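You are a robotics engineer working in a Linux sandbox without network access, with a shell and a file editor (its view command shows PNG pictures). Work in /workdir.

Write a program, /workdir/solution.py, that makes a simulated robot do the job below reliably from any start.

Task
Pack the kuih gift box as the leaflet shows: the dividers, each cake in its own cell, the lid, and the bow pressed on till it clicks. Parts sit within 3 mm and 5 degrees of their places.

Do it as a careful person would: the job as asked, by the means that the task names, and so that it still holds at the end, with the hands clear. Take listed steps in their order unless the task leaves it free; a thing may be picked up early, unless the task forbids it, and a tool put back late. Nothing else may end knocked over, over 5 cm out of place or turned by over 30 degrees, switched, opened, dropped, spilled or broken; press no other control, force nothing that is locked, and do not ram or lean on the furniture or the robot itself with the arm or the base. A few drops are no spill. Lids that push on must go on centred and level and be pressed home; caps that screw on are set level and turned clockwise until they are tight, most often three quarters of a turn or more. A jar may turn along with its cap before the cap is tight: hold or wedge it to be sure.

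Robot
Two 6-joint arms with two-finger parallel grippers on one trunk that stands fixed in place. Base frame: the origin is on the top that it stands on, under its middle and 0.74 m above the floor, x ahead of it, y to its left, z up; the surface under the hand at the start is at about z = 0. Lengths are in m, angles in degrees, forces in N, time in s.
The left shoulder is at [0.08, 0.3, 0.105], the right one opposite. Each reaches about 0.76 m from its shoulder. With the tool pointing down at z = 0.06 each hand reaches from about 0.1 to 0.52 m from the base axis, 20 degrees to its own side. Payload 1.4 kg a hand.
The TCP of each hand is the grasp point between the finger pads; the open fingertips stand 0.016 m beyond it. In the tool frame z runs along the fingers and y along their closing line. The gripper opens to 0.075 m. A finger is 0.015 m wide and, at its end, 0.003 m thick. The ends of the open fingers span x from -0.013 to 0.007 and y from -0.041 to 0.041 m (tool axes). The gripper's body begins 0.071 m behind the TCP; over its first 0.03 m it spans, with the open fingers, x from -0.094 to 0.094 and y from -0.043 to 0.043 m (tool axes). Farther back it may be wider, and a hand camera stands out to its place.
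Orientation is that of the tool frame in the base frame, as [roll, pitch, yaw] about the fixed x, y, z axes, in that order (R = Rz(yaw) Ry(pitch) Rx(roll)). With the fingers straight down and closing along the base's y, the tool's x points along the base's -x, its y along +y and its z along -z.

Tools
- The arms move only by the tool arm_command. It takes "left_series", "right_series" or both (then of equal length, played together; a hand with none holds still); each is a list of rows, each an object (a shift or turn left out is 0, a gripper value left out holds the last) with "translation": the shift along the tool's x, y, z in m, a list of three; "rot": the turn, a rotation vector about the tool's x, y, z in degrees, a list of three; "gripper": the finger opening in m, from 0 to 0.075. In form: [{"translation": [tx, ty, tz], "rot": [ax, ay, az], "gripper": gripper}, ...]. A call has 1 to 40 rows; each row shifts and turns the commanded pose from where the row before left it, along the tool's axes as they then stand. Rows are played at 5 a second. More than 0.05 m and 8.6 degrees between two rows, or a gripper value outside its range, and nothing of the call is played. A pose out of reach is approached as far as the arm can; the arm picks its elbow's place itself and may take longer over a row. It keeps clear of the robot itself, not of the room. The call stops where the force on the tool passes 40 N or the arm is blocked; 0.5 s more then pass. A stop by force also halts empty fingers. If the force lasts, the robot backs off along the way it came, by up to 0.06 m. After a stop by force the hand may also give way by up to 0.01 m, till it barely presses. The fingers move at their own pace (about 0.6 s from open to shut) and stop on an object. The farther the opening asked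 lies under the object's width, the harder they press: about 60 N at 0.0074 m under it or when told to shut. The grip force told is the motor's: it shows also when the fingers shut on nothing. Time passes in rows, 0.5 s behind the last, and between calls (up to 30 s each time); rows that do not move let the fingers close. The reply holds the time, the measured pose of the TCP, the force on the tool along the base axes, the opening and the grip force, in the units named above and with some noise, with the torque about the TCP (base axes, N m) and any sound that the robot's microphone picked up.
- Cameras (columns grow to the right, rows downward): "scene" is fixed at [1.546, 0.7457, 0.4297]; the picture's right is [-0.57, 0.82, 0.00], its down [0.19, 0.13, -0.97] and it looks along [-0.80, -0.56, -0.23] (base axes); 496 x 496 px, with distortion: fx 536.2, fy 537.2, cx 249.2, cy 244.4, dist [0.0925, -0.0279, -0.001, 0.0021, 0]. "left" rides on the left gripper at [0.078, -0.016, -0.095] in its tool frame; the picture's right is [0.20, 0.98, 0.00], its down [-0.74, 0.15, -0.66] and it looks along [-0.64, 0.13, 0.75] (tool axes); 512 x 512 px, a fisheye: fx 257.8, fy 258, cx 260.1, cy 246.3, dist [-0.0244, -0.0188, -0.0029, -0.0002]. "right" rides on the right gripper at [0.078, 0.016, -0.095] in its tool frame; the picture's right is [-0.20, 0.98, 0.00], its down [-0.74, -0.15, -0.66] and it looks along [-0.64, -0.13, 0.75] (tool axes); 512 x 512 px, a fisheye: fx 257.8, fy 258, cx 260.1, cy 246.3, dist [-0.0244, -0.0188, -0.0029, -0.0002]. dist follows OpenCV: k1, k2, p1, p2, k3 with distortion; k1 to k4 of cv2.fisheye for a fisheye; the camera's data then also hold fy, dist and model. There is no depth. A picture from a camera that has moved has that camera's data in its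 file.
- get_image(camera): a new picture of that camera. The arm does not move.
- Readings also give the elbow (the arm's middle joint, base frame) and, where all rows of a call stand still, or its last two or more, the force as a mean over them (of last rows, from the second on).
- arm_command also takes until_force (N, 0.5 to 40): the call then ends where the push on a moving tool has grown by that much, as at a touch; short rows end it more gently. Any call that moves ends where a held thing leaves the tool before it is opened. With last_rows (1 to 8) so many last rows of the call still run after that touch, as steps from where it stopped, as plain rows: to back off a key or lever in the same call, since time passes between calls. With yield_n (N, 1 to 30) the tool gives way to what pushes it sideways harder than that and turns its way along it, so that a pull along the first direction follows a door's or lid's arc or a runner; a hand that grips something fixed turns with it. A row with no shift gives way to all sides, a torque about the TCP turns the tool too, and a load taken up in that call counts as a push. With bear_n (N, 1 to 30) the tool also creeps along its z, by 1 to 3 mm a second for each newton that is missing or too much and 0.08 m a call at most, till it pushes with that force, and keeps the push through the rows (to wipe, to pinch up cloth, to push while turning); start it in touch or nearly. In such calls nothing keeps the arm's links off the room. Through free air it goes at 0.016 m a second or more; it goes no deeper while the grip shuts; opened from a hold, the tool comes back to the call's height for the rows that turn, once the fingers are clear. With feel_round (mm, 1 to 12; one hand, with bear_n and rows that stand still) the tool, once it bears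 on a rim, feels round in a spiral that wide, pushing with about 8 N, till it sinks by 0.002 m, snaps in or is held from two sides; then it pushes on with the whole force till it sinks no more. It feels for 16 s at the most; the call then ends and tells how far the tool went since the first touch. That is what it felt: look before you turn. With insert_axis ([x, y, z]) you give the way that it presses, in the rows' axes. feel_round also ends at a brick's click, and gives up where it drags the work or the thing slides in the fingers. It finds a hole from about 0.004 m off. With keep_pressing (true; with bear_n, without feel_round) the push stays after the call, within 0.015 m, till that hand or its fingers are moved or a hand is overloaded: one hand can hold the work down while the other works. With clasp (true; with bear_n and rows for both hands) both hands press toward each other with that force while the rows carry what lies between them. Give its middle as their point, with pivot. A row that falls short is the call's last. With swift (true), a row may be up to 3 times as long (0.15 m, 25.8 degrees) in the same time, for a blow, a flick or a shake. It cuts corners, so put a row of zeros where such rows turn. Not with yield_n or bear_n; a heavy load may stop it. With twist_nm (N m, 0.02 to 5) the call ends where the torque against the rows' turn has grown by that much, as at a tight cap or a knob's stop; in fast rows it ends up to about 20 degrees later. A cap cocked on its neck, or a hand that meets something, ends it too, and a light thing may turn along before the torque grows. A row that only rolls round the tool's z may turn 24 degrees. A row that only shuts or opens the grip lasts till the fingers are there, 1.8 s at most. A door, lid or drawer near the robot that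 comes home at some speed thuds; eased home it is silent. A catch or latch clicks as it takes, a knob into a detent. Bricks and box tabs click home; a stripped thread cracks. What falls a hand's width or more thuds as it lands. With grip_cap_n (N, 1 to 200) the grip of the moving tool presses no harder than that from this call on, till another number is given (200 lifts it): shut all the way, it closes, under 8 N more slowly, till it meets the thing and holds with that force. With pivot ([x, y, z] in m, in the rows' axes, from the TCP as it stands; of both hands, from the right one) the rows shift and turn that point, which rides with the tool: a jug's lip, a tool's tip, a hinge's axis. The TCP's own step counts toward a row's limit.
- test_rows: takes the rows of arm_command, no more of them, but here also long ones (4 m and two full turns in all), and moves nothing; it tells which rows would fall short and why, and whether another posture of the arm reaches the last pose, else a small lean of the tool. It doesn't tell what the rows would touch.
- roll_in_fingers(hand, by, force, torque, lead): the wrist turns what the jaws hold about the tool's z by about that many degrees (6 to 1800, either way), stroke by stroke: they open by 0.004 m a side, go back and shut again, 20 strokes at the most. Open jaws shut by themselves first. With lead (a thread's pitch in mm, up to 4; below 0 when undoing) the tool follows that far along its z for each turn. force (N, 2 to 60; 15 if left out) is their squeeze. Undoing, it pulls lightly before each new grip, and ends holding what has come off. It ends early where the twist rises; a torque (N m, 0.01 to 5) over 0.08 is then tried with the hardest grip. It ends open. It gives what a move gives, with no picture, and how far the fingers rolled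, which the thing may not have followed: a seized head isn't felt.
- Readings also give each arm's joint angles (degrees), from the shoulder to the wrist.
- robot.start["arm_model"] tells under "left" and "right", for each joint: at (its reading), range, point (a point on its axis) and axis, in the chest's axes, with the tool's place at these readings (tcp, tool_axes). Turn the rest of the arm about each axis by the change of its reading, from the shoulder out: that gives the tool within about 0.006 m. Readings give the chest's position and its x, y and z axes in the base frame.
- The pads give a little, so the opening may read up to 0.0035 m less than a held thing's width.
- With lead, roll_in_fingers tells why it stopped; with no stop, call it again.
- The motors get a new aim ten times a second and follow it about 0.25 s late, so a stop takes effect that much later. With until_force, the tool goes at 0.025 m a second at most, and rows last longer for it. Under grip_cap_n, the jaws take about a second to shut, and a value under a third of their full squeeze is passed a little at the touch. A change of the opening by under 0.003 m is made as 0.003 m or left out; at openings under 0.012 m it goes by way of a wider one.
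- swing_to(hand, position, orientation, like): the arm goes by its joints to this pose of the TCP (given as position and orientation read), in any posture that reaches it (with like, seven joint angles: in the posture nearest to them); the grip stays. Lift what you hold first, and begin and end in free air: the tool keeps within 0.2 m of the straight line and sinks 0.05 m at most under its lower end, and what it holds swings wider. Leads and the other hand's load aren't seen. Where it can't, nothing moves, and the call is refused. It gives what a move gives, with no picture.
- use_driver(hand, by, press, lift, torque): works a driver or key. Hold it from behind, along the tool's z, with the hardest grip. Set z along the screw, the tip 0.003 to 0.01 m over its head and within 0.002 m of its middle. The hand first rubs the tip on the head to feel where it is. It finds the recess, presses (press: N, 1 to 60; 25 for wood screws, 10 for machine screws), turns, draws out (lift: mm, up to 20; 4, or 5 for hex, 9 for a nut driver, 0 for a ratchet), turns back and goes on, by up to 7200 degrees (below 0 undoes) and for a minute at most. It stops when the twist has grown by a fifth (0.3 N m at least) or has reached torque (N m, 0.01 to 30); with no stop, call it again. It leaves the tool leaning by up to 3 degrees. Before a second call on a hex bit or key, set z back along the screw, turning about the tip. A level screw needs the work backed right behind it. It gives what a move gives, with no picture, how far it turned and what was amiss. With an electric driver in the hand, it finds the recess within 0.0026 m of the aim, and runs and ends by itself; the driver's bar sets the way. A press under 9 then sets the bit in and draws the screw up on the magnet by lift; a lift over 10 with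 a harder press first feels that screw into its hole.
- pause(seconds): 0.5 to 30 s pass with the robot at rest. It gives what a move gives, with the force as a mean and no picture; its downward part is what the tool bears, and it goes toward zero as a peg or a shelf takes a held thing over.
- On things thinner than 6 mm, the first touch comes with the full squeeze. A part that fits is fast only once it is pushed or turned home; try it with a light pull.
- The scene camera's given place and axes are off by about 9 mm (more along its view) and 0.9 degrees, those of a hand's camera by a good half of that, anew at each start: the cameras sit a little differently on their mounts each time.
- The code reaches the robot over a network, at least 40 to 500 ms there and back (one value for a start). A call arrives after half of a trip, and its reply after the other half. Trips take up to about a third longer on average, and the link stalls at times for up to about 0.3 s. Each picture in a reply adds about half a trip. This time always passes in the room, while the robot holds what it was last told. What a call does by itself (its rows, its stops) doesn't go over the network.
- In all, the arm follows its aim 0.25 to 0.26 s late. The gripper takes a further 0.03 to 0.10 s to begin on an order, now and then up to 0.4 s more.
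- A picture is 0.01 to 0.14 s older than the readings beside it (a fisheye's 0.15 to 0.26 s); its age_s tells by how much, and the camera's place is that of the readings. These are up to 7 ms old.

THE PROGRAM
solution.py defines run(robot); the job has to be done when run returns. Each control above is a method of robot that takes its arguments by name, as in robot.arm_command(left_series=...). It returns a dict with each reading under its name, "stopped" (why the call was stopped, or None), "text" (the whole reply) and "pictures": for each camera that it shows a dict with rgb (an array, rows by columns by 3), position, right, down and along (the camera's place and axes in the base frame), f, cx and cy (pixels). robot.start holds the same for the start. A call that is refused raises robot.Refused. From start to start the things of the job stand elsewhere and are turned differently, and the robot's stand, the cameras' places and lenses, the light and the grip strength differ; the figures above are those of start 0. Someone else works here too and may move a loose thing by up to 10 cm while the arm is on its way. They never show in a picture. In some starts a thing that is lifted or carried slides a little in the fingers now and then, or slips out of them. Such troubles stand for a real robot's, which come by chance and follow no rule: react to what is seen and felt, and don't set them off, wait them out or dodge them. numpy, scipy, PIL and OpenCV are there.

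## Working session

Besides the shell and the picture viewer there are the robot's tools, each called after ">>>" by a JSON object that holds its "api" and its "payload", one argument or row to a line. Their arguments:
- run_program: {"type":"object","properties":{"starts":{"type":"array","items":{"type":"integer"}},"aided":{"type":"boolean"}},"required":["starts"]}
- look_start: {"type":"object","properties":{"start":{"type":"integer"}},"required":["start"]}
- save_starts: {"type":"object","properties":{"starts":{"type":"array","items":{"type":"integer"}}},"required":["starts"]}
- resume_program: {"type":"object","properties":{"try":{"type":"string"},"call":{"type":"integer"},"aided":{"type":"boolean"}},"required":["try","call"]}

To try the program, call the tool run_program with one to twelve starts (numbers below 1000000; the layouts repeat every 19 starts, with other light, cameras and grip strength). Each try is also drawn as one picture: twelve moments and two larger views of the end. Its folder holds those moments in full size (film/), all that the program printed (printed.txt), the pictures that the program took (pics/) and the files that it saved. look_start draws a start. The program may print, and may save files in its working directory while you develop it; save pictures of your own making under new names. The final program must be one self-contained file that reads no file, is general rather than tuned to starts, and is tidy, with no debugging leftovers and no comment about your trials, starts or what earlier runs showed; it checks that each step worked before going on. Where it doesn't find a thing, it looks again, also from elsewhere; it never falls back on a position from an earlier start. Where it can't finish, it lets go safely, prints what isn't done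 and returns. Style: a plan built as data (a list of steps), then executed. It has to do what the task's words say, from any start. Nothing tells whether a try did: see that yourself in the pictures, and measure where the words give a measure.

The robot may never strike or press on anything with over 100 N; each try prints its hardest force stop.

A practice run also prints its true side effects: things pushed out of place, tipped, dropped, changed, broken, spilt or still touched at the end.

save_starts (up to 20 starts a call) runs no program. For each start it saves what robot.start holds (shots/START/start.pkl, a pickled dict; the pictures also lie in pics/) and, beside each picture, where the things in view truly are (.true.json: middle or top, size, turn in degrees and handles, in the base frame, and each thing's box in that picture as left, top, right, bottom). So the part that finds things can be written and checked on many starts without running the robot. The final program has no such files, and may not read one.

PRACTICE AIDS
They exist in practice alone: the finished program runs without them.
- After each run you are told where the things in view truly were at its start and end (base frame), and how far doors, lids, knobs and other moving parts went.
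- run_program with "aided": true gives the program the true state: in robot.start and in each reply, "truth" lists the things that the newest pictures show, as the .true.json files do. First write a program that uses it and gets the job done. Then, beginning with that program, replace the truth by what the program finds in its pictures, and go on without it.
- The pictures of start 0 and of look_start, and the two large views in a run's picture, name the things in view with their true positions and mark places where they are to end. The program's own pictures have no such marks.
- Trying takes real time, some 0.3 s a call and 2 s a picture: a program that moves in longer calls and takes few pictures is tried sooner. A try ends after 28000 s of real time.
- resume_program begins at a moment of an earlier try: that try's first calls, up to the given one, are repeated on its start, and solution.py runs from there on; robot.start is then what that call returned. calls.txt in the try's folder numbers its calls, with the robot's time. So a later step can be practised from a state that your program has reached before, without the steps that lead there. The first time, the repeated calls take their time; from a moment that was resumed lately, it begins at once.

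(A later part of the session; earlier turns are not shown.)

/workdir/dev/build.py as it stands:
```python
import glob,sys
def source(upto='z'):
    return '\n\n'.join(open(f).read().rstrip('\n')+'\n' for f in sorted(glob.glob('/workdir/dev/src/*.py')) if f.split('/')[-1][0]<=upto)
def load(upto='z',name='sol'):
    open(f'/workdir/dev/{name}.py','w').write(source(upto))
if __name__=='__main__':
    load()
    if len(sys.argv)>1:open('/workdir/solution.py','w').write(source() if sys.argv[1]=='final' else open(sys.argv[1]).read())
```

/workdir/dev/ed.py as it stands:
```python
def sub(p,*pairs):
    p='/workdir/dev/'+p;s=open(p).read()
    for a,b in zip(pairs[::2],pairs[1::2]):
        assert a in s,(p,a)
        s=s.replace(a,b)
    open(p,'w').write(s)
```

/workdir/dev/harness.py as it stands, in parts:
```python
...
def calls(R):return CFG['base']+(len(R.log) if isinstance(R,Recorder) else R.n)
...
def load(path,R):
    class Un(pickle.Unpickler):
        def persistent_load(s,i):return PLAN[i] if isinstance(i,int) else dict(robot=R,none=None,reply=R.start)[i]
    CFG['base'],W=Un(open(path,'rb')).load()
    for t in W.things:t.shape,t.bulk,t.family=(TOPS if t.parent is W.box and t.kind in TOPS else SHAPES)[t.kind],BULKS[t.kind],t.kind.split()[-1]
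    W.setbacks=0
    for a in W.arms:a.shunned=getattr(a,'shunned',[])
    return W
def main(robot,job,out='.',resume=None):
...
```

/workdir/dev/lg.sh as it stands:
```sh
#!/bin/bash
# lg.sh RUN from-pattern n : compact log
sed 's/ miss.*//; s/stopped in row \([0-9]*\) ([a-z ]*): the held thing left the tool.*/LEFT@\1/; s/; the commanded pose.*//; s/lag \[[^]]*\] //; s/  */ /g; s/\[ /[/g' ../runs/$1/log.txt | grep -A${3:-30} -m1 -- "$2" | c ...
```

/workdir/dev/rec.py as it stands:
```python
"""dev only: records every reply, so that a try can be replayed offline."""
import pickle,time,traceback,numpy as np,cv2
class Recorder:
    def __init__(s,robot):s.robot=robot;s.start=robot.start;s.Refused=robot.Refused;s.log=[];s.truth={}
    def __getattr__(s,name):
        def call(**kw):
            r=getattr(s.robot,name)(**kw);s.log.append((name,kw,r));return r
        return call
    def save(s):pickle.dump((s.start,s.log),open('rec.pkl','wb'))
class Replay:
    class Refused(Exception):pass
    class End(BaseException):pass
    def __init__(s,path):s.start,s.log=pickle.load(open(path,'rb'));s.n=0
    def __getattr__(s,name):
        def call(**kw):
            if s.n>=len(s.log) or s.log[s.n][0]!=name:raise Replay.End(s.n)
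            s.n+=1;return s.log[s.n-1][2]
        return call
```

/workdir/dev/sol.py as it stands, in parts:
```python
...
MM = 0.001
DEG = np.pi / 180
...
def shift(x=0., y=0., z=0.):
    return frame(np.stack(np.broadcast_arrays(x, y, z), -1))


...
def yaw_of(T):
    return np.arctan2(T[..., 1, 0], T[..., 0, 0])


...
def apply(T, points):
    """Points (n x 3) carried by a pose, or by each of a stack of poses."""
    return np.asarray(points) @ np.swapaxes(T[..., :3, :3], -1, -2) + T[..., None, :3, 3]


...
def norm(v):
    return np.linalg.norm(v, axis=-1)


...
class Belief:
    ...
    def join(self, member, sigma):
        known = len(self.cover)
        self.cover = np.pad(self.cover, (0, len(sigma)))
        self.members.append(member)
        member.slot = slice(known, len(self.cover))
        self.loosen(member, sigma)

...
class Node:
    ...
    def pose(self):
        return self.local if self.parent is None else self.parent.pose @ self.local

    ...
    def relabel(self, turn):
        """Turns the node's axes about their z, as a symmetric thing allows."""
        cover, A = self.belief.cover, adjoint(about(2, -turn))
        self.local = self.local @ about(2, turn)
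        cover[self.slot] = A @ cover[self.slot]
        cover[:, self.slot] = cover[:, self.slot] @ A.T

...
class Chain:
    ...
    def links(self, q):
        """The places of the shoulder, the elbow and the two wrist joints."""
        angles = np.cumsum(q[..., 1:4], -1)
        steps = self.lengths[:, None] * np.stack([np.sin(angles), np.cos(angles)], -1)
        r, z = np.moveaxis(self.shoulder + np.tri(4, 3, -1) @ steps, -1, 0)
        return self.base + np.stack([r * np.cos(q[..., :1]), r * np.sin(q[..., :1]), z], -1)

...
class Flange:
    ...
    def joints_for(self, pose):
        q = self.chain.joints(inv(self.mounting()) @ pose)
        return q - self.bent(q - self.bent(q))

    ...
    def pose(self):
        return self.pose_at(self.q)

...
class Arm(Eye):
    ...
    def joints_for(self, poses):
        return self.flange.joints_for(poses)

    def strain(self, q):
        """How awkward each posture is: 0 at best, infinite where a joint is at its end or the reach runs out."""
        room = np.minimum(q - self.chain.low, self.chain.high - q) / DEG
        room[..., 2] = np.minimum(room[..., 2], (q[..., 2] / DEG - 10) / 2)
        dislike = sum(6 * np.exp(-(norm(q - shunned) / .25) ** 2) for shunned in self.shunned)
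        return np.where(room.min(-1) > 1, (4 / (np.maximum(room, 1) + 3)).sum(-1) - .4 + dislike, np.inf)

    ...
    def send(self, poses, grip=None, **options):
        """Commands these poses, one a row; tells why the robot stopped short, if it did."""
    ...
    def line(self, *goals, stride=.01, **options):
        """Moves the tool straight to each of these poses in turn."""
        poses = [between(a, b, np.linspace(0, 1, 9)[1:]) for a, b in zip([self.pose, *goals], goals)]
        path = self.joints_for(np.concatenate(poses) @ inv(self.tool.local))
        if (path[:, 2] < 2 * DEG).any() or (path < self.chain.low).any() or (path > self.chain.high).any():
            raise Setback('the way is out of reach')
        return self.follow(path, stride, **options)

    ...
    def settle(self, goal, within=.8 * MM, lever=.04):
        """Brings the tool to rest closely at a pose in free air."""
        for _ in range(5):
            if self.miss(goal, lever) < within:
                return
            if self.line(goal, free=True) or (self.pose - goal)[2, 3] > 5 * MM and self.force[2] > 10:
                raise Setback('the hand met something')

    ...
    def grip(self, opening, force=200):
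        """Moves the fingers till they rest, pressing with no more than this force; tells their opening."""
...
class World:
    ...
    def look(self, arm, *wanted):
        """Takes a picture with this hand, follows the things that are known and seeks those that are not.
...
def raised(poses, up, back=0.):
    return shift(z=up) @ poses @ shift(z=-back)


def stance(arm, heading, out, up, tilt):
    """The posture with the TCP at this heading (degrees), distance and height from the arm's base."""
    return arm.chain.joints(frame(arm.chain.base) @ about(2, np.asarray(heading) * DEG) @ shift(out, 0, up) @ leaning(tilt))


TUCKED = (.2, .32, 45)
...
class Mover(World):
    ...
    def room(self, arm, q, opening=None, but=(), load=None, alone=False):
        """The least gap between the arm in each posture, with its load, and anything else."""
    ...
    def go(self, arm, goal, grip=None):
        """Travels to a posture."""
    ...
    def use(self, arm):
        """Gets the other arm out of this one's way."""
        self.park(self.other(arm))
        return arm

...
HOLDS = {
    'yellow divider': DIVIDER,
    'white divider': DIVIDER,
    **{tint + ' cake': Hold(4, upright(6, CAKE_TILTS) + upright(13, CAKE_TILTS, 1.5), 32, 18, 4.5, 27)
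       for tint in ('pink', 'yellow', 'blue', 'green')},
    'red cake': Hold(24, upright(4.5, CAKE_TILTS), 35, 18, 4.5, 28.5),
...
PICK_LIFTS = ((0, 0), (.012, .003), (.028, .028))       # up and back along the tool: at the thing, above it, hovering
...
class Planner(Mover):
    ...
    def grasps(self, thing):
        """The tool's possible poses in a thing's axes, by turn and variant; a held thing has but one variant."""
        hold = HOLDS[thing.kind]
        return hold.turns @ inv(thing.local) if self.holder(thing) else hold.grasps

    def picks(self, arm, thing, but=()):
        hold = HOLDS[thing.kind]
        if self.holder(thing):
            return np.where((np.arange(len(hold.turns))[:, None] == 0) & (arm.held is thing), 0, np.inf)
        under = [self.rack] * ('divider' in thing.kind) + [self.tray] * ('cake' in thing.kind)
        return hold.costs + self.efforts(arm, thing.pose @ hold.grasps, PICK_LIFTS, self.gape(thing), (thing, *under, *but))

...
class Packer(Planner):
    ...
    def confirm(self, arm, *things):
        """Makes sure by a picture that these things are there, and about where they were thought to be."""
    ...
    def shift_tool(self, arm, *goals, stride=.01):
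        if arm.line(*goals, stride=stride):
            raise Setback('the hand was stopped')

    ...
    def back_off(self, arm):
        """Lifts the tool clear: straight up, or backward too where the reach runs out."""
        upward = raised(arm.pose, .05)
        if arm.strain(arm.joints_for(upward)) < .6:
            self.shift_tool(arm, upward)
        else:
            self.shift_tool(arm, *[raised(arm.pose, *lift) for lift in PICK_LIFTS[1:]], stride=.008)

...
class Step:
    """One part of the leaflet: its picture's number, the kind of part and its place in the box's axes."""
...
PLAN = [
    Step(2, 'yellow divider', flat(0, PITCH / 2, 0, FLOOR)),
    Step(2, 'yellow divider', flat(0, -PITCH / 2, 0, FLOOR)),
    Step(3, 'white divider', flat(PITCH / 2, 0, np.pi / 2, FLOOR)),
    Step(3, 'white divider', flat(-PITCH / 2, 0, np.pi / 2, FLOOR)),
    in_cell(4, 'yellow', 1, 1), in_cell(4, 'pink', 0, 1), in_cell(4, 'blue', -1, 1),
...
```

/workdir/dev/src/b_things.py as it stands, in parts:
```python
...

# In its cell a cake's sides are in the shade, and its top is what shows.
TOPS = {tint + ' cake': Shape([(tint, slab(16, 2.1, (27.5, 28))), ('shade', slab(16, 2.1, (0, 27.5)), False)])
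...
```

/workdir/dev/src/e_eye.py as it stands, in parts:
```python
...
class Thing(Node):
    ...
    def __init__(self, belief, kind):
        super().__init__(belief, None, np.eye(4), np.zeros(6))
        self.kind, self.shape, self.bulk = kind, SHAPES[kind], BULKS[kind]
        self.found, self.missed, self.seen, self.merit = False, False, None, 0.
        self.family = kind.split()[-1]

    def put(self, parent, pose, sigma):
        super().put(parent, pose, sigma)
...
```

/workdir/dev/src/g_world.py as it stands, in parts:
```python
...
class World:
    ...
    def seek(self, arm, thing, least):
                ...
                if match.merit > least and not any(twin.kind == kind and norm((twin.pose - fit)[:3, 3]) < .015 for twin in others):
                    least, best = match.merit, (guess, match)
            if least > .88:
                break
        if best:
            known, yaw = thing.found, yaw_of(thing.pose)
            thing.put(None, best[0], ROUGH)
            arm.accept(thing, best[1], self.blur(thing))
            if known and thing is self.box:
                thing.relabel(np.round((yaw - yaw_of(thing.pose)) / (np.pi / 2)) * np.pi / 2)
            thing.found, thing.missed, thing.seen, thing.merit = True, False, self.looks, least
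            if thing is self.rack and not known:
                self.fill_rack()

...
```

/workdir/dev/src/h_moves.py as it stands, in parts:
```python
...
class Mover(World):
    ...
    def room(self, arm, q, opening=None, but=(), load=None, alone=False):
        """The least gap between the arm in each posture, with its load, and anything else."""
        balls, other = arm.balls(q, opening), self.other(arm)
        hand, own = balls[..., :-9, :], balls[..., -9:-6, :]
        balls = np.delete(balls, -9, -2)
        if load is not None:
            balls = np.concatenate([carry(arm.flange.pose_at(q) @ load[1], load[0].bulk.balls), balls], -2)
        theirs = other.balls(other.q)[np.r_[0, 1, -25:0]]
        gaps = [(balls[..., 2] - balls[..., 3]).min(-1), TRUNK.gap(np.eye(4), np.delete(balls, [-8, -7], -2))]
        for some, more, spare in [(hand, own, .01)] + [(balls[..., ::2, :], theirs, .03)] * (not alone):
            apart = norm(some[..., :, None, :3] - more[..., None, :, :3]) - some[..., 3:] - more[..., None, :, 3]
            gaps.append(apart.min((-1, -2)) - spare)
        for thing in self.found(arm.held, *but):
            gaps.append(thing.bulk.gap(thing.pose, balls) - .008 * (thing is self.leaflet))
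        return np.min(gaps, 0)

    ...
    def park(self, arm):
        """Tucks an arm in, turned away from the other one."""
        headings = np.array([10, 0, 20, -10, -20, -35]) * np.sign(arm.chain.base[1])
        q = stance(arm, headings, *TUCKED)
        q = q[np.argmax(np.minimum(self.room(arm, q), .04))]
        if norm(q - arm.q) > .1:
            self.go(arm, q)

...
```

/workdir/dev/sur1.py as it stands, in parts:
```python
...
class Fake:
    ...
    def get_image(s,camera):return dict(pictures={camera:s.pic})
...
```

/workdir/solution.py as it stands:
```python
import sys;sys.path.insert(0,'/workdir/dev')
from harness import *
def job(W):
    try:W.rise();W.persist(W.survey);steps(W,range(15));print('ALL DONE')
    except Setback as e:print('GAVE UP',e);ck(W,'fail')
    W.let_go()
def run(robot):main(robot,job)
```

```bash
cd /workdir/dev; for r in 028_start2 028_start1; do awk '/WAY.*cake/{f=1} f&&/^ /{ if (match($0,/w[0-9.]+ g[0-9.]+/)) {s=substr($0,RSTART,RLENGTH); split(s,a,/[wg ]+/); if (a[2]<33 && a[2]>20 && n<3) {printf "%s%s ", s, ($0~/left the tool/?"!":""); n++}} } /WAY.*cake/{n=0; printf "\n%s: ", $2}' ../runs/$r/log.txt; done; cat > /tmp/x.py <<'E'
import sys;sys.path.insert(0,'/workdir/dev')
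from harness import *
def job(W):
    P={'fast30.5':[(30.5,200)]+[None]*4,'cap30.5':[(30.5,4.5)]+[None]*3+[(27.4,4.5),None],'shut2':[(0,2),None,(0,3.5),(0,4.5),None,None],'shut4':[(0,4),None,None],'cap31':[(31,3),None,(0,4.5),None,None]}
    for step,name in zip(PLAN[4:7]+PLAN[8:9]+PLAN[4:5],P):
        way=W.way(step);thing=way.thing;hold=HOLDS[thing.kind];grasp=way.grasp;arm=way.arm
        W.packed[Step(0,'x',0)]=thing
        W.go(W.use(arm), arm.joints_for(raised(thing.pose @ grasp, *PICK_LIFTS[-1])), grip=hold.width + hold.spare)
        W.look(arm, thing)
        W.go(W.use(arm), arm.joints_for(raised(thing.pose @ grasp, *PICK_LIFTS[-1])), grip=hold.width + hold.spare)
        W.shift_tool(arm, raised(thing.pose @ grasp, *PICK_LIFTS[1]))
        W.confirm(arm, thing)
        arm.settle(thing.pose @ grasp, MM * (1 + arm.strain(arm.q)))
        print(name,thing.kind)
        for rep in range(5):
            out=[]
            for c in P[name]:
                r=arm.send(arm.aim[None],grip=c[0]*MM,grip_cap_n=c[1]) if c else arm.send(arm.aim[None])
                out.append('%.1f/%.1f%s'%(arm.opening*1e3,arm.squeeze,'!' if r else ''))
            print('  ',' '.join(out))
            arm.grip(.046)
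        W.back_off(arm)
def run(robot):main(robot,job,resume='021_start2/ck_4.pkl')
E
python3 build.py /tmp/x.py
```

```text
yellow: w27.1 g3.9 w27.1 g4.9 w27.1 g4.7 
pink: w27.3 g4.0 w27.4 g4.4 w27.4 g3.4 
blue: w27.0 g4.6! w27.0 g4.9 w27.0 g4.8 
red: w28.6 g3.2 w28.6 g3.6 w28.6 g3.4 
red: w28.6 g3.4 w28.6 g3.8 w28.6 g3.6 
green: w27.1 g4.8! w27.1 g5.1 w27.1 g4.6 
green: w27.3 g4.6 w27.4 g4.5 w27.4 g4.1 
blue: w27.8 g16.4 w27.4 g0.0! w27.4 g0.0 
blue: 
blue: w26.7 g1.2 w26.8 g2.1 w26.8 g2.3 
blue: w27.6 g0.0 
pink: w28.3 g3.0 w28.3 g2.8 w28.3 g2.6 
yellow: w27.0 g4.7! w27.0 g5.6 w27.0 g4.8 
yellow: w26.9 g4.2! w26.9 g4.1 w26.9 g4.7 
pink: w27.1 g7.8 w25.8 g6.9! w25.8 g6.2 
pink: w25.8 g7.1 w25.8 g7.0 w25.8 g6.8 
blue: w28.5 g3.2 w28.5 g2.7 w28.5 g3.6 
red: w28.3 g3.6! w28.3 g4.4 w28.3 g4.3 
green: w26.9 g10.1 w27.4 g0.0! w27.4 g0.1 
green: w28.3 g0.1 
green: w28.3 g0.1 
green: w26.7 g4.6! w26.7 g4.7 w26.7 g4.3 
green: w26.7 g4.9 w26.7 g4.5 
green: w26.7 g4.2 w26.7 g4.7 
green: w26.7 g4.4 w26.7 g4.2 w26.7 g5.1 
```

>>> {"api": "resume_program", "payload": {
  "try": "021_start2",
  "call": 128
}}

```text
start 2: the program ran to its end; ended at 441 s after 187 calls; force stops 0; side effects: kuih piece1 broken; kuih piece2 broken; picture: runs/029_start2/film.png
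truly, at the start (base frame, m): gift box middle [0.315, -0.266, 0.019], turned -40.0 degrees; yellow divider middle [0.115, -0.179, 0.017], turned -11.0 degrees; yellow divider middle [0.121, -0.148, 0.017], turned -11.0 degrees; white divider middle [0.127, -0.117, 0.017], turned -11.0 degrees; white divider middle [0.133, -0.085, 0.017], turned -11.0 degrees; yellow tapioca cake middle [0.552, -0.418, 0.018], turned -82.0 degrees; pink layer cake middle [0.473, -0.369, 0.018], turned -75.0 degrees; blue rice cake middle [0.567, -0.482, 0.018], turned -79.0 degrees; green rice cake middle [0.537, -0.354, 0.018], turned -72.0 degrees; red bean cake middle [0.503, -0.497, 0.017], turned -76.0 degrees; green rice cake middle [0.601, -0.339, 0.018], turned -80.0 degrees; blue rice cake middle [0.632, -0.467, 0.018], turned -73.0 degrees; pink layer cake middle [0.488, -0.433, 0.018], turned -77.0 degrees; yellow tapioca cake middle [0.617, -0.403, 0.018], turned -81.0 degrees; clear lid middle [0.317, 0.087, 0.016], turned 71.0 degrees; ribbon bow middle [0.456, -0.083, 0.018], turned 63.0 degrees
truly, at the end (base frame, m): gift box middle [0.316, -0.265, 0.019], turned -40.0 degrees; yellow divider middle [0.336, -0.242, 0.017], turned -40.0 degrees; yellow divider middle [0.297, -0.289, 0.017], turned -40.0 degrees; white divider middle [0.292, -0.246, 0.017], turned 50.0 degrees; white divider middle [0.34, -0.285, 0.017], turned -130.0 degrees; yellow tapioca cake middle [0.531, -0.44, 0.018], turned -82.0 degrees; pink layer cake middle [0.472, -0.367, 0.018], turned -75.0 degrees; blue rice cake middle [0.568, -0.482, 0.018], turned -79.0 degrees; green rice cake middle [0.538, -0.353, 0.018], turned -72.0 degrees; red bean cake middle [0.503, -0.497, 0.017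], turned -76.0 degrees; green rice cake middle [0.601, -0.339, 0.018], turned -80.0 degrees; blue rice cake middle [0.632, -0.467, 0.018], turned -73.0 degrees; pink layer cake middle [0.488, -0.433, 0.018], turned -77.0 degrees; yellow tapioca cake middle [0.617, -0.403, 0.018], turned -81.0 degrees; clear lid middle [0.317, 0.087, 0.016], turned 71.0 degrees; ribbon bow middle [0.456, -0.083, 0.018], turned 63.0 degrees
fast30.5 yellow cake
   29.3/3.3 29.0/2.1 29.0/1.8 29.0/2.1 29.0/1.8
   29.1/2.5 29.3/3.8 29.3/2.8 29.3/3.4 29.1/2.6
   30.4/2.4 30.4/1.1 30.3/0.8 30.3/0.9 30.3/0.8
   30.4/1.1 30.4/1.3 30.4/1.5 30.6/1.6 30.6/1.6
   30.7/1.1 30.7/1.1 30.7/1.7 30.7/0.8 30.7/1.2
cap30.5 pink cake
   31.0/2.2 31.0/0.0 31.0/0.2 31.0/0.1 25.8/2.9 25.8/2.1
   29.8/0.1 29.8/0.0 29.8/0.1 29.8/0.1 26.1/2.3 26.1/2.5
   30.1/0.1 30.1/0.1 30.1/0.0 30.1/0.1 26.4/1.5 26.4/2.3
   30.4/0.0 30.4/0.1 30.4/0.0 30.4/0.1 26.7/1.8 26.7/2.2
   29.7/0.1 29.7/0.0 29.7/0.1 29.7/0.1 26.1/1.9 26.1/2.0
shut2 blue cake
   29.4/2.1 29.5/2.0 26.2/21.2 24.1/6.3 24.1/7.4 24.1/7.5
   25.2/5.5 25.0/4.5 25.0/4.4 25.0/4.8 25.0/4.6 25.0/3.8
   24.6/5.5 24.6/5.9 24.6/6.0 24.6/5.8 24.6/6.2 24.6/5.9
   27.0/2.0 27.0/2.0 23.4/9.3 21.5/6.5 21.9/8.8 21.9/7.7
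   25.3/2.9 25.5/4.0 25.3/2.8 20.8/17.6 20.7/6.8 20.7/6.6
shut4 green cake
   29.5/3.7 29.3/2.8 29.3/2.7
   28.2/3.0 28.2/2.6 28.2/3.0
   28.1/2.9 28.1/3.6 28.1/3.2
   30.4/2.5 30.4/2.8 26.1/6.2
   28.1/2.8 28.1/3.3 28.1/3.2
cap31 yellow cake
   31.2/1.3 31.5/3.2 26.6/5.7 26.6/6.0 26.6/5.7
   29.8/2.3 30.0/3.5 26.6/5.7 26.6/5.8 26.6/6.3
   29.8/1.6 29.8/1.3 26.8/5.1 26.8/5.7 26.8/5.1
   30.0/1.5 30.0/1.2 25.8/7.6 25.8/7.7 25.8/7.5
   30.0/1.0 30.0/0.9 26.8/4.9 26.8/5.2 26.8/5.1
real 241s cpu 7s looks 51 calls 315
```

```bash
cd /workdir/dev; cat > /tmp/x.py <<'E'
import sys;sys.path.insert(0,'/workdir/dev')
from harness import *
def job(W):
    for step,cap in zip(PLAN[4:13],(4,5,3,4,5,3,4,5,3.5)):
        way=W.way(step);thing=way.thing;hold=HOLDS[thing.kind];grasp=way.grasp;arm=way.arm
        W.packed[Step(0,'x',0)]=thing
        W.go(W.use(arm), arm.joints_for(raised(thing.pose @ grasp, *PICK_LIFTS[-1])), grip=hold.width + hold.spare)
        W.look(arm, thing)
        W.go(W.use(arm), arm.joints_for(raised(thing.pose @ grasp, *PICK_LIFTS[-1])), grip=hold.width + hold.spare)
        W.shift_tool(arm, raised(thing.pose @ grasp, *PICK_LIFTS[1]))
        W.look(arm, thing)
        arm.settle(thing.pose @ grasp, MM * (1 + arm.strain(arm.q)))
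        out=[];p=arm.pose
        def note(r):out.append('%.1f/%.1f%s'%(arm.opening*1e3,arm.squeeze,'!' if r else ''))
        for rep in range(6):
            note(arm.send(arm.aim[None].repeat(3,0),grip=0,grip_cap_n=cap))
            note(arm.send(arm.aim[None].repeat(3,0),grip_cap_n=2.5))
            note(arm.line(raised(p,.015),p))
            out.append('|')
            arm.grip(hold.width+hold.spare)
        print(cap,thing.kind[:3],*out)
        W.back_off(arm)
def run(robot):main(robot,job,resume='021_start2/ck_4.pkl')
E
python3 build.py /tmp/x.py
```

```text
(no output)
```

>>> {"api": "resume_program", "payload": {
  "try": "021_start2",
  "call": 128
}}

```text
start 2: the program ran to its end; ended at 734 s after 290 calls; force stops 0; side effects: kuih piece0 broken; kuih piece3 broken; kuih piece7 broken; kuih piece8 broken; picture: runs/030_start2/film.png
truly, at the start (base frame, m): gift box middle [0.315, -0.266, 0.019], turned -40.0 degrees; yellow divider middle [0.115, -0.179, 0.017], turned -11.0 degrees; yellow divider middle [0.121, -0.148, 0.017], turned -11.0 degrees; white divider middle [0.127, -0.117, 0.017], turned -11.0 degrees; white divider middle [0.133, -0.085, 0.017], turned -11.0 degrees; yellow tapioca cake middle [0.552, -0.418, 0.018], turned -82.0 degrees; pink layer cake middle [0.473, -0.369, 0.018], turned -75.0 degrees; blue rice cake middle [0.567, -0.482, 0.018], turned -79.0 degrees; green rice cake middle [0.537, -0.354, 0.018], turned -72.0 degrees; red bean cake middle [0.503, -0.497, 0.017], turned -76.0 degrees; green rice cake middle [0.601, -0.339, 0.018], turned -80.0 degrees; blue rice cake middle [0.632, -0.467, 0.018], turned -73.0 degrees; pink layer cake middle [0.488, -0.433, 0.018], turned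 -77.0 degrees; yellow tapioca cake middle [0.617, -0.403, 0.018], turned -81.0 degrees; clear lid middle [0.317, 0.087, 0.016], turned 71.0 degrees; ribbon bow middle [0.456, -0.083, 0.018], turned 63.0 degrees
truly, at the end (base frame, m): gift box middle [0.316, -0.265, 0.019], turned -40.0 degrees; yellow divider middle [0.336, -0.242, 0.017], turned -40.0 degrees; yellow divider middle [0.297, -0.289, 0.017], turned -40.0 degrees; white divider middle [0.292, -0.246, 0.017], turned 50.0 degrees; white divider middle [0.34, -0.285, 0.017], turned -130.0 degrees; yellow tapioca cake middle [0.554, -0.419, 0.018], turned -82.0 degrees; pink layer cake middle [0.475, -0.368, 0.018], turned -75.0 degrees; blue rice cake middle [0.565, -0.482, 0.018], turned -79.0 degrees; green rice cake middle [0.52, -0.375, 0.018], turned -72.0 degrees; red bean cake middle [0.502, -0.498, 0.017], turned -76.0 degrees; green rice cake middle [0.598, -0.338, 0.018], turned -78.0 degrees; blue rice cake middle [0.632, -0.467, 0.018], turned -73.0 degrees; pink layer cake middle [0.486, -0.432, 0.018], turned -76.0 degrees; yellow tapioca cake middle [0.618, -0.402, 0.018], turned -81.0 degrees; clear lid middle [0.317, 0.087, 0.016], turned 71.0 degrees; ribbon bow middle [0.456, -0.083, 0.018], turned 63.0 degrees
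4 yel 25.0/7.3 22.5/7.0 22.3/6.7 | 23.6/3.5 23.6/3.2 23.6/3.8 | 23.6/3.7 23.6/3.7 23.6/3.9 | 22.1/7.0 20.8/6.4 20.7/6.1 | 22.5/2.8 22.5/2.6 22.5/2.4 | 20.3/7.4 20.3/7.2 20.4/6.1 |
5 pin 27.4/3.8 27.4/4.1 27.4/3.9 | 27.0/4.7 27.0/4.5 27.0/4.9 | 26.7/5.7 26.7/5.7 26.7/5.2 | 25.6/7.6 25.6/7.3 25.6/7.2 | 26.4/5.0 26.4/5.5 26.4/6.0 | 26.7/4.9 26.7/4.5 26.7/5.1 |
3 blu 28.3/2.5 28.3/2.8 28.3/3.2 | 31.8/2.1 31.8/2.0 28.1/3.0 | 28.8/2.4 28.6/2.6 28.6/2.3 | 28.5/2.9 28.5/2.2 28.3/2.6 | 29.1/2.1 29.1/2.1 29.1/2.2 | 28.8/2.5 28.8/2.4 28.8/2.8 |
4 red 29.0/4.9 29.0/5.6 29.0/5.0 | 29.0/4.9 29.0/5.4 29.0/4.7 | 28.3/4.6 28.5/5.3 28.5/5.1 | 29.4/3.7 29.4/4.5 29.4/4.5 | 28.6/5.2 28.6/5.1 28.6/4.8 | 28.6/7.7 28.3/6.0 28.3/6.2 |
5 gre 27.0/4.9 27.0/5.0 27.0/5.0 | 26.0/7.5 21.5/6.7 20.6/6.6 | 19.9/9.1 20.3/7.5 20.3/7.2 | 19.9/7.8 20.3/7.6 20.3/6.6 | 19.9/8.1 19.9/6.9 19.9/7.0 | 19.6/8.0 19.8/6.5 19.9/7.6 |
3 gre 29.5/3.2 29.5/2.9 29.3/2.4 | 29.0/2.1 29.0/2.4 29.0/2.1 | 26.0/7.3 23.8/6.8 23.8/7.4 | 26.6/2.1 26.6/1.7 26.6/1.5 | 26.1/2.6 26.1/2.2 26.1/2.2 | 25.8/2.8 25.8/2.6 25.8/3.0 |
4 blu 28.3/3.1 28.3/2.7 28.3/2.3 | 27.8/3.3 23.7/8.3 24.3/6.3 | 26.1/3.1 26.1/2.6 26.1/2.6 | 26.0/3.0 26.0/2.7 26.0/3.1 | 25.8/3.1 25.8/3.0 25.8/4.0 | 26.6/2.5 26.4/2.4 26.4/2.2 |
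5 pin 27.1/4.3 27.1/4.8 27.1/4.8 | 26.8/4.9 26.8/4.8 26.8/5.3 | 26.6/5.9 26.6/5.6 26.6/5.6 | 25.6/8.1 21.5/12.2 20.6/0.5 | 22.6/3.9 22.6/3.7 22.6/3.9 | 22.8/3.9 22.8/3.8 22.8/4.0 |
3.5 yel 28.5/2.9 28.5/2.2 28.5/2.5 | 25.8/7.8 22.3/3.5 21.9/6.6 | 23.8/3.0 23.8/3.5 23.8/2.6 | 22.1/6.2 22.2/5.7 22.2/6.8 | 22.3/5.9 22.3/5.0 22.3/5.8 | 21.5/8.1 21.5/6.4 21.6/6.8 |
real 506s cpu 12s looks 59 calls 418
```

```bash
cd /workdir/runs; for d in 009_start* 028_start* 002_start1; do python3 - $d <<'E'
import sys,numpy as np
L=[l.split() for l in open(sys.argv[1]+'/calls.txt')]
t=[float(l[1]) for l in L];d=[t[i]-t[i-1] for i in range(1,len(L)) if L[i][3]=='get_image']
print(sys.argv[1],np.round(np.mean(d),2) if d else None,end='; ')
E
done; grep "CK" 028_start1/log.txt | tr '\n' ' '
```

```text
009_start20 0.25; 009_start21 0.03; 009_start25 0.23; 009_start26 0.07; 009_start28 0.06; 009_start30 0.1; 009_start34 0.23; 009_start35 0.04; 009_start36 0.13; 028_start0 0.06; 028_start1 0.14; 028_start2 0.16; CK 0 24 CK 1 48 CK 2 70 CK 3 93 CK 4 115 CK 5 136 SETBACK the hand was stopped CK 6 157 CK 7 176 CK 8 196 SETBACK the hand was stopped SETBACK the grip on the green cake is amiss SETBACK the grip on the green cake is amiss SETBACK the arm was stopped on its way SETBACK the arm was stopped on its way SETBACK the arm was stopped on its way SETBACK the arm was stopped on its way SETBACK too many setbacks CK fail 245 Traceback (most recent call last):
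  File "<stdin>", line 2, in <module>
FileNotFoundError: [Errno 2] No such file or directory: '002_start1/calls.txt'
```

```bash
cd /workdir/dev; cat > /tmp/x.py <<'E'
import sys;sys.path.insert(0,'/workdir/dev')
from harness import *
def job(W):
    R=W.robot.robot
    cakes=[t for t in W.things if t.kind in('pink cake','yellow cake','blue cake','green cake')]
    cakes=sorted(cakes,key=lambda t:-t.pose[0,3])
    for thing,(shut,cap) in zip(cakes,((27,4.5),(0,4),(28,3))):
        hold=HOLDS[thing.kind];c=[(W.picks(a,thing),a) for a in W.arms];p,arm=min(c,key=lambda x:x[0].min());grasp=hold.grasps[np.unravel_index(p.argmin(),p.shape)]
        W.go(W.use(arm), arm.joints_for(raised(thing.pose @ grasp, *PICK_LIFTS[-1])), grip=hold.width + hold.spare)
        W.look(arm, thing)
        W.go(W.use(arm), arm.joints_for(raised(thing.pose @ grasp, *PICK_LIFTS[-1])), grip=hold.width + hold.spare)
        W.shift_tool(arm, raised(thing.pose @ grasp, *PICK_LIFTS[1]))
        W.look(arm, thing)
        arm.settle(thing.pose @ grasp, MM * (1 + arm.strain(arm.q)))
        s=arm.side
        r=R.test_rows(**{s+'_series':[dict(translation=[0,0,.001])]});quick=s+'_width' in r
        if shut==27:print(list(r)[:5],quick)
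        for rep in range(3 if quick else 2):
            t0=arm.reply['time']
            arm.send((arm.aim@shift(.0006*(-1)**rep))[None],grip=shut*MM,grip_cap_n=cap);r=arm.reply;out=[]
            t1=r['time']
            for i in range(60):
                out.append('%.1f:%.1f/%.1f'%(r['time']-t1,r[s+'_width']*1e3,r[s+'_grip_force']))
                if r['time']>t1+1.6:break
                r=R.test_rows(**{s+'_series':[dict(translation=[0,0,.001])]}) if quick else R.get_image(camera=s)
            print(shut,cap,'%.1f'%(t1-t0),*out)
            arm.grip(hold.width+hold.spare)
        W.back_off(arm)
def run(robot):main(robot,job,resume='028_start0/ck_0.pkl')
E
python3 build.py /tmp/x.py; grep "CK 0" ../runs/028_start0/log.txt
```

```text
CK 0 22
```

>>> {"api": "resume_program", "payload": {
  "try": "028_start0",
  "call": 22
}}

```text
start 0: the program ran to its end; ended at 48 s after 4 calls; force stops 0; side effects: none; picture: runs/031_start0/film.png
truly, at the start (base frame, m): gift box middle [0.498, -0.01, 0.019], turned 57.0 degrees; yellow divider middle [0.761, 0.117, 0.017], turned 171.0 degrees; yellow divider middle [0.756, 0.085, 0.017], turned 171.0 degrees; white divider middle [0.751, 0.054, 0.017], turned 171.0 degrees; white divider middle [0.747, 0.022, 0.017], turned 171.0 degrees; yellow tapioca cake middle [0.202, 0.043, 0.018], turned 179.0 degrees; pink layer cake middle [0.263, 0.113, 0.018], turned -174.0 degrees; blue rice cake middle [0.136, 0.038, 0.018], turned -178.0 degrees; green rice cake middle [0.268, 0.048, 0.018], turned -171.0 degrees; red bean cake middle [0.131, 0.104, 0.017], turned -175.0 degrees; green rice cake middle [0.272, -0.018, 0.018], turned -179.0 degrees; blue rice cake middle [0.141,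 -0.028, 0.018], turned -172.0 degrees; pink layer cake middle [0.197, 0.109, 0.018], turned -176.0 degrees; yellow tapioca cake middle [0.207, -0.023, 0.018], turned -180.0 degrees; clear lid middle [0.78, -0.131, 0.016], turned -177.0 degrees; ribbon bow middle [0.137, -0.168, 0.018], turned -165.0 degrees
truly, at the end (base frame, m): gift box middle [0.498, -0.01, 0.019], turned 57.0 degrees; yellow divider middle [0.761, 0.117, 0.017], turned 171.0 degrees; yellow divider middle [0.756, 0.085, 0.017], turned 171.0 degrees; white divider middle [0.751, 0.054, 0.017], turned 171.0 degrees; white divider middle [0.747, 0.022, 0.017], turned 171.0 degrees; yellow tapioca cake middle [0.202, 0.043, 0.018], turned 179.0 degrees; pink layer cake middle [0.263, 0.113, 0.018], turned -174.0 degrees; blue rice cake middle [0.136, 0.038, 0.018], turned -178.0 degrees; green rice cake middle [0.268, 0.048, 0.018], turned -171.0 degrees; red bean cake middle [0.131, 0.104, 0.017], turned -175.0 degrees; green rice cake middle [0.272, -0.018, 0.018], turned -179.0 degrees; blue rice cake middle [0.141, -0.028, 0.018], turned -172.0 degrees; pink layer cake middle [0.197, 0.109, 0.018], turned -176.0 degrees; yellow tapioca cake middle [0.207, -0.023, 0.018], turned -180.0 degrees; clear lid middle [0.78, -0.131, 0.016], turned -177.0 degrees; ribbon bow middle [0.137, -0.168, 0.018], turned -165.0 degrees
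t call last):
  File "/workdir/dev/harness.py", line 64, in main
    try:job(W)
        ~~~^^^
  File "solution.py", line 11, in job
    W.go(W.use(arm), arm.joints_for(raised(thing.pose @ grasp, *PICK_LIFTS[-1])), grip=hold.width + hold.spare)
    ~~~~^^^^^^^^^^^^^^^^^^^^^^^^^^^^^^^^^^^^^^^^^^^^^^^^^^^^^^^^^^^^^^^^^^^^^^^^^^^^^^^^^^^^^^^^^^^^^^^^^^^^^^^
  File "/workdir/dev/sol.py", line 1325, in go
    raise Setback('the arm was stopped on its way')
sol.Setback: the arm was stopped on its way

real 8s cpu 2s looks 10 calls 26
```

```bash
cd /workdir/dev; W=420 ./lg.sh 031_start0 " " 6; W=300 ./lg.sh 028_start1 " 239 " 12 | grep -v ^look
```

```text
 23 t40 l 7 p [242.9 372.9 330. ] F [0.6 -1.4 1.7] w74.9 g0.1 
 24 t44 r 17 p [273.1 -27. 80. ] F [-0.2 -1. 1.1] w49.9 g0.1 
look 10 right gc:64/296/2968/106 MISSED pc 
 26 t48 r 17 p [262.8 -45. 81.8] F [3.5 4.6 0.6] w49.9 g0.1 out of reach 
SETBACK the arm was stopped on its way
 239 t394 r 12 p [255.7 142.3 83.5] F [-0.8 -3.5 -0.4] w26.7 g4.3 out of reach 
SETBACK the arm was stopped on its way
 240 t395 r 2 p [255.1 142.5 83.6] F [-0.7 -2.6 -1.5] w26.7 g4.4 
WAY green cake right 6.7 tilt 23 at [0.4 6.1 23.7]
 241 t396 r 4 p [255.1 142.5 83.6] F [-0.8 -2.3 -1.2] w26.7 g4.9 out of reach 
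SETBACK the arm was stopped on its way
 242 t397 r 2 p [255.1 142.5 83.6] F [-0.8 -2.2 -1.1] w26.7 g4.5 
WAY green cake right 12.7 tilt 23 at [0.4 6.1 23.7]
 243 t398 r 4 p [255.1 142.6 83.6] F [-1. -2. -1.5] w26.7 g4.2 out of reach 
SETBACK the arm was stopped on its way
 244 t399 r 2 p [255.1 142.6 83.6] F [-0.6 -2.3 -0.9] w26.7 g4.7 
WAY green cake right 18.7 tilt 23 at [0.4 6.1 23.7]
 245 t400 r 4 p [255.1 142.6 83.6] F [-0.4 -1.9 0. ] w26.7 g4.4 out of reach 
```

```bash
cd /workdir/dev; python3 - <<'E'
import pickle
for run in ('031_start0','028_start1'):
    s,log=pickle.load(open(f'/workdir/runs/{run}/rec.pkl','rb'));n=0
    for nm,kw,r in log:
        if 'out of reach' in r['text']:
            n+=1
            if n<3:print([l for l in r['text'].split('\n') if l.startswith(('right_pos','right_ori','right_joint')) or not l.startswith(('left','right','time','chest'))],r['stopped'])
E
```

```text
['right_position: [0.2631, -0.0506, 0.0819]', 'right_orientation: [178.5, 12.1, -10.7]', 'right_joint angles: [52.5, 13.3, 0.0, 98.4, 75.2, 79.9, -117.6]'] None
['right_position: [0.2506, 0.134, 0.089]', 'right_orientation: [178.1, 22.3, -132.9]', 'right_joint angles: [66.5, 35.0, 0.0, 67.2, 56.1, 95.4, 18.0]'] None
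['right_position: [0.25, 0.1342, 0.0891]', 'right_orientation: [178.0, 22.3, -133.0]', 'right_joint angles: [66.6, 35.0, 0.0, 67.1, 56.1, 95.4, 18.2]'] None
```

```bash
cd /workdir/dev; python3 - <<'E'
import pickle
for run in ('031_start0','028_start1'):
    s,log=pickle.load(open(f'/workdir/runs/{run}/rec.pkl','rb'));n=0
    for nm,kw,r in log:
        if 'out of reach' in r['text']:
            n+=1
            if n<3:print([l for l in r['text'].split('\n') if 'reach' in l or 'allow' in l],len(kw['right_series']))
print(s['arm_model']['right']['range'],s['arm_model']['right']['at'])
E
grep -n "out of reach" ../runs/022_start2/log.txt | head -2 | cut -c1-600
```

```text
['right hand out of reach, approached as far as the arm can: row 13 (row 13: joint 6 at its end (1 is at the shoulder); short by 0.003 m and 7.0 degrees)', "right joints allow a turn about the tool's z of: [240.0, 0.0]"] 17
['right hand out of reach, approached as far as the arm can: row 8 (row 8: the arm would meet the other arm; short by 0.01 m and 0.0 degrees)', "right joints allow a turn about the tool's z of: [100.0, 0.0]"] 12
['right hand out of reach, approached as far as the arm can: row 1 (row 1: the arm would meet the other arm; short by 0.017 m and 1.0 degrees)', "right joints allow a turn about the tool's z of: [100.0, 0.0]"] 4
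[[-148.0, 173.0], [-88.0, 118.0], [0.0, 0.0], [2.0, 175.0], [-88.0, 88.0], [2.0, 178.0], [-118.0, 118.0]] [0.41, 5.19, 0.0, 99.39, 76.72, 89.68, 0.54]
```

```bash
cd /workdir/dev; cat > /tmp/t.py <<'E'
import sys;sys.path.insert(0,'/workdir/dev')
from harness import *
np.set_printoptions(precision=3)
R=Replay('/workdir/runs/028_start1/rec.pkl');W=load('/workdir/runs/028_start1/ck_fail.pkl',R)
l,r=W.arms
print('leaflet',W.leaflet.pose[:3,3],yaw_of(W.leaflet.pose)/DEG)
for z in (0,-.05,-.09,-.13,-.2):
    print(z,[round(float(norm(apply(r.pose,[(0,0,z)])[0]-apply(l.pose,[(0,0,w)])[0])),3) for w in (0,-.05,-.09,-.13,-.2)])
print(l.chain.links(l.q),r.chain.links(r.q),W.room(r,r.q))
h=np.array([90,60,40,20,10,0,-10,-20,-35])
print(W.room(l,stance(l,h,*TUCKED),alone=True))
E
python3 /tmp/t.py; ls ../runs/028_start1/film
```

```text
leaflet [ 0.517 -0.069  0.001] 132.62839512453115
0 [0.254, 0.295, 0.329, 0.364, 0.428]
-0.05 [0.219, 0.258, 0.291, 0.326, 0.39]
-0.09 [0.196, 0.232, 0.264, 0.299, 0.361]
-0.13 [0.179, 0.211, 0.241, 0.274, 0.335]
-0.2 [0.168, 0.189, 0.213, 0.241, 0.296]
[[ 0.079  0.293  0.105]
 [-0.045  0.336  0.334]
 [ 0.117  0.28   0.52 ]
 [ 0.166  0.263  0.468]] [[ 0.068 -0.282  0.105]
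 [ 0.128 -0.143  0.321]
 [ 0.228  0.089  0.328]
 [ 0.239  0.114  0.26 ]] 0.02876823570176551
[0.038 0.031 0.034 0.031 0.035 0.036 0.034 0.041 0.035]
00_0s.png
01_24s.png
02_49s.png
03_70s.png
04_91s.png
05_119s.png
06_151s.png
07_190s.png
08_237s.png
09_277s.png
10_347s.png
11_414s.png
```

View /workdir/runs/028_start1/film.png

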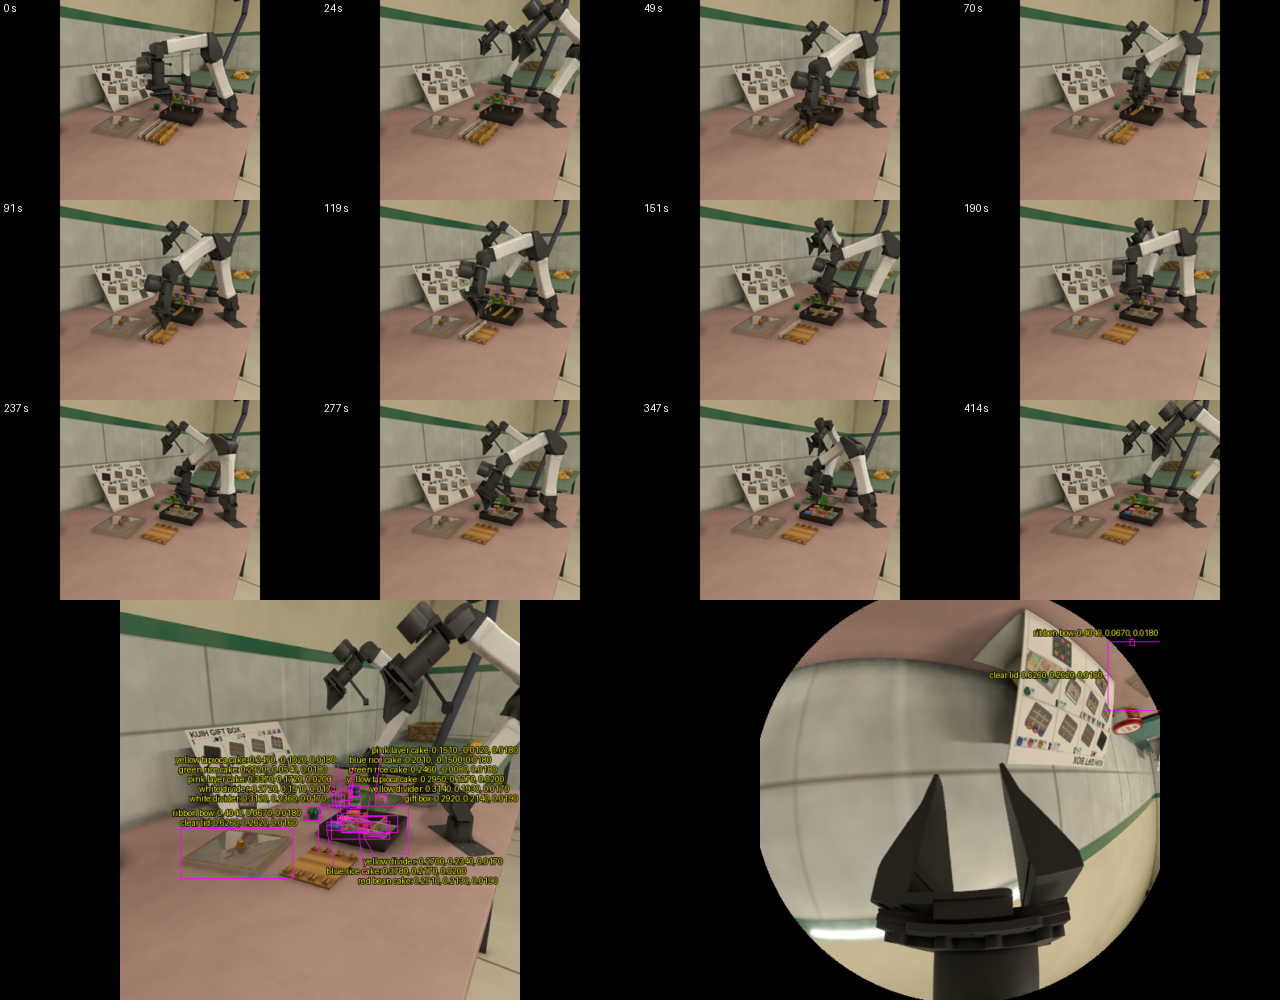

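```bash
cd /workdir/dev; cat > /tmp/p.py <<'E'
import sys;sys.path.insert(0,'/workdir/dev')
from ed import sub
sub('src/h_moves.py','''        headings = np.array([10, 0, 20, -10, -20, -35]) * np.sign(arm.chain.base[1])
        q = stance(arm, headings, *TUCKED)
        q = q[np.argmax(np.minimum(self.room(arm, q), .04))]
''','''        q = stance(arm, np.array([40, 25, 10, -5, -20, -35]) * np.sign(arm.chain.base[1]), *TUCKED)
        q = q[np.argmax(np.minimum(self.room(arm, q), .025))]
''','theirs, .03)]','theirs, .05)]')
sub('src/g_world.py','''            if known and thing is self.box:
                thing.relabel(np.round((yaw - yaw_of(thing.pose)) / (np.pi / 2)) * np.pi / 2)
''','''            if known and thing is not self.rack:
                period = dict(divider=np.pi, bow=DEG, red=DEG).get(kind.split()[0], np.pi / (1 + (thing.family != 'divider')))
                thing.relabel(np.round((yaw - yaw_of(thing.pose)) / period) * period)
''')
sub('src/g_world.py',"""                period = dict(divider=np.pi, bow=DEG, red=DEG).get(kind.split()[0], np.pi / (1 + (thing.family != 'divider')))
                thing.relabel(np.round((yaw - yaw_of(thing.pose)) / period) * period)
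""","""                thing.relabel(np.round((yaw - yaw_of(thing.pose)) / thing.period) * thing.period)
""","if known and thing is not self.rack:","if known:")
sub('src/e_eye.py',"""        self.family = kind.split()[-1]
""","""        self.family = kind.split()[-1]
        self.period = PERIODS.get(kind, 90) * DEG
""")
sub('src/b_things.py','''# In its cell a cake's''','''# The turn after which a thing looks the same again, where that is not a quarter turn.
PERIODS = {'yellow divider': 180, 'white divider': 180, 'rack': 360, 'leaflet': 360, 'red cake': 15, 'bow': 15}

# In its cell a cake's''')
sub('harness.py',"    W.setbacks=0\n","    W.setbacks=0\n    for t in W.things:t.period=PERIODS.get(t.kind,90)*DEG\n")
E
python3 /tmp/p.py; python3 build.py /tmp/x.py
```

```text
(no output)
```

>>> {"api": "resume_program", "payload": {
  "try": "028_start0",
  "call": 22
}}

```text
start 0: the program ran to its end; ended at 54 s after 11 calls; force stops 0; side effects: kuih piece5 is still touched; picture: runs/032_start0/film.png
truly, at the start (base frame, m): gift box middle [0.498, -0.01, 0.019], turned 57.0 degrees; yellow divider middle [0.761, 0.117, 0.017], turned 171.0 degrees; yellow divider middle [0.756, 0.085, 0.017], turned 171.0 degrees; white divider middle [0.751, 0.054, 0.017], turned 171.0 degrees; white divider middle [0.747, 0.022, 0.017], turned 171.0 degrees; yellow tapioca cake middle [0.202, 0.043, 0.018], turned 179.0 degrees; pink layer cake middle [0.263, 0.113, 0.018], turned -174.0 degrees; blue rice cake middle [0.136, 0.038, 0.018], turned -178.0 degrees; green rice cake middle [0.268, 0.048, 0.018], turned -171.0 degrees; red bean cake middle [0.131, 0.104, 0.017], turned -175.0 degrees; green rice cake middle [0.272, -0.018, 0.018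], turned -179.0 degrees; blue rice cake middle [0.141, -0.028, 0.018], turned -172.0 degrees; pink layer cake middle [0.197, 0.109, 0.018], turned -176.0 degrees; yellow tapioca cake middle [0.207, -0.023, 0.018], turned -180.0 degrees; clear lid middle [0.78, -0.131, 0.016], turned -177.0 degrees; ribbon bow middle [0.137, -0.168, 0.018], turned -165.0 degrees
truly, at the end (base frame, m): gift box middle [0.498, -0.01, 0.019], turned 57.0 degrees; yellow divider middle [0.761, 0.117, 0.017], turned 171.0 degrees; yellow divider middle [0.756, 0.085, 0.017], turned 171.0 degrees; white divider middle [0.751, 0.054, 0.017], turned 171.0 degrees; white divider middle [0.747, 0.022, 0.017], turned 171.0 degrees; yellow tapioca cake middle [0.202, 0.043, 0.018], turned 179.0 degrees; pink layer cake middle [0.263, 0.113, 0.018], turned -174.0 degrees; blue rice cake middle [0.136, 0.038, 0.018], turned -178.0 degrees; green rice cake middle [0.268, 0.048, 0.018], turned -171.0 degrees; red bean cake middle [0.131, 0.104, 0.017], turned -175.0 degrees; green rice cake middle [0.273, -0.018, 0.018], turned -179.0 degrees; blue rice cake middle [0.141, -0.028, 0.018], turned -172.0 degrees; pink layer cake middle [0.197, 0.109, 0.018], turned -176.0 degrees; yellow tapioca cake middle [0.207, -0.023, 0.018], turned -180.0 degrees; clear lid middle [0.78, -0.131, 0.016], turned -177.0 degrees; ribbon bow middle [0.137, -0.168, 0.018], turned -165.0 degrees
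['stopped', 'text', 'every row is in reach', 'pictures'] False
Traceback (most recent call last):
  File "/workdir/dev/harness.py", line 65, in main
    try:job(W)
        ~~~^^^
  File "solution.py", line 23, in job
    out.append('%.1f:%.1f/%.1f'%(r['time']-t1,r[s+'_width']*1e3,r[s+'_grip_force']))
                                 ~^^^^^^^^
KeyError: 'time'

real 14s cpu 2s looks 11 calls 31
```

```bash
cd /workdir/dev; python3 - <<'E'
import pickle
s,log=pickle.load(open('/workdir/runs/032_start0/rec.pkl','rb'))
for nm,kw,r in log:
    if nm=='get_image':print(list(r),r['text'][:200],list(r['pictures'][kw['camera']]));break
E
tail -3 ../runs/032_start0/log.txt | cut -c1-200; tail -4 ../runs/032_start0/calls.txt
```

```text
['stopped', 'text', 'taken', 'pictures'] taken ['position', 'right', 'down', 'along', 'f', 'cx', 'cy', 'fy', 'dist', 'model', 'age_s', 'rgb']
  29 t51 r 4 p [273.1 -19.3  25.4] lag [-0.5 -0.9 -2.8] F [0.4 1.1 1.5] w49.9 g0.1   miss [0.4 0.7 0.2] 0.4
  30 t52 r 3 p [273.9 -20.5  25.4] lag [ 0.7 -0.9 -0.7] F [-1.5 -1.4 -0.9] w49.9 g0.1   miss [0.4 0.  0.2] 0.1
  31 t54 r 1 p [274.3 -21.4  25.5] lag [ 0.4 -0.6 -0.8] F [-0.4  0.3  0.1] w26.6 g4.7 stopped in row 1 (right hand): the held thing left the tool; the commanded pose is now the measured one stopped in
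30 51.9 s arm_command
31 52.0 s test_rows
32 54.4 s arm_command
33 54.4 s get_image
```

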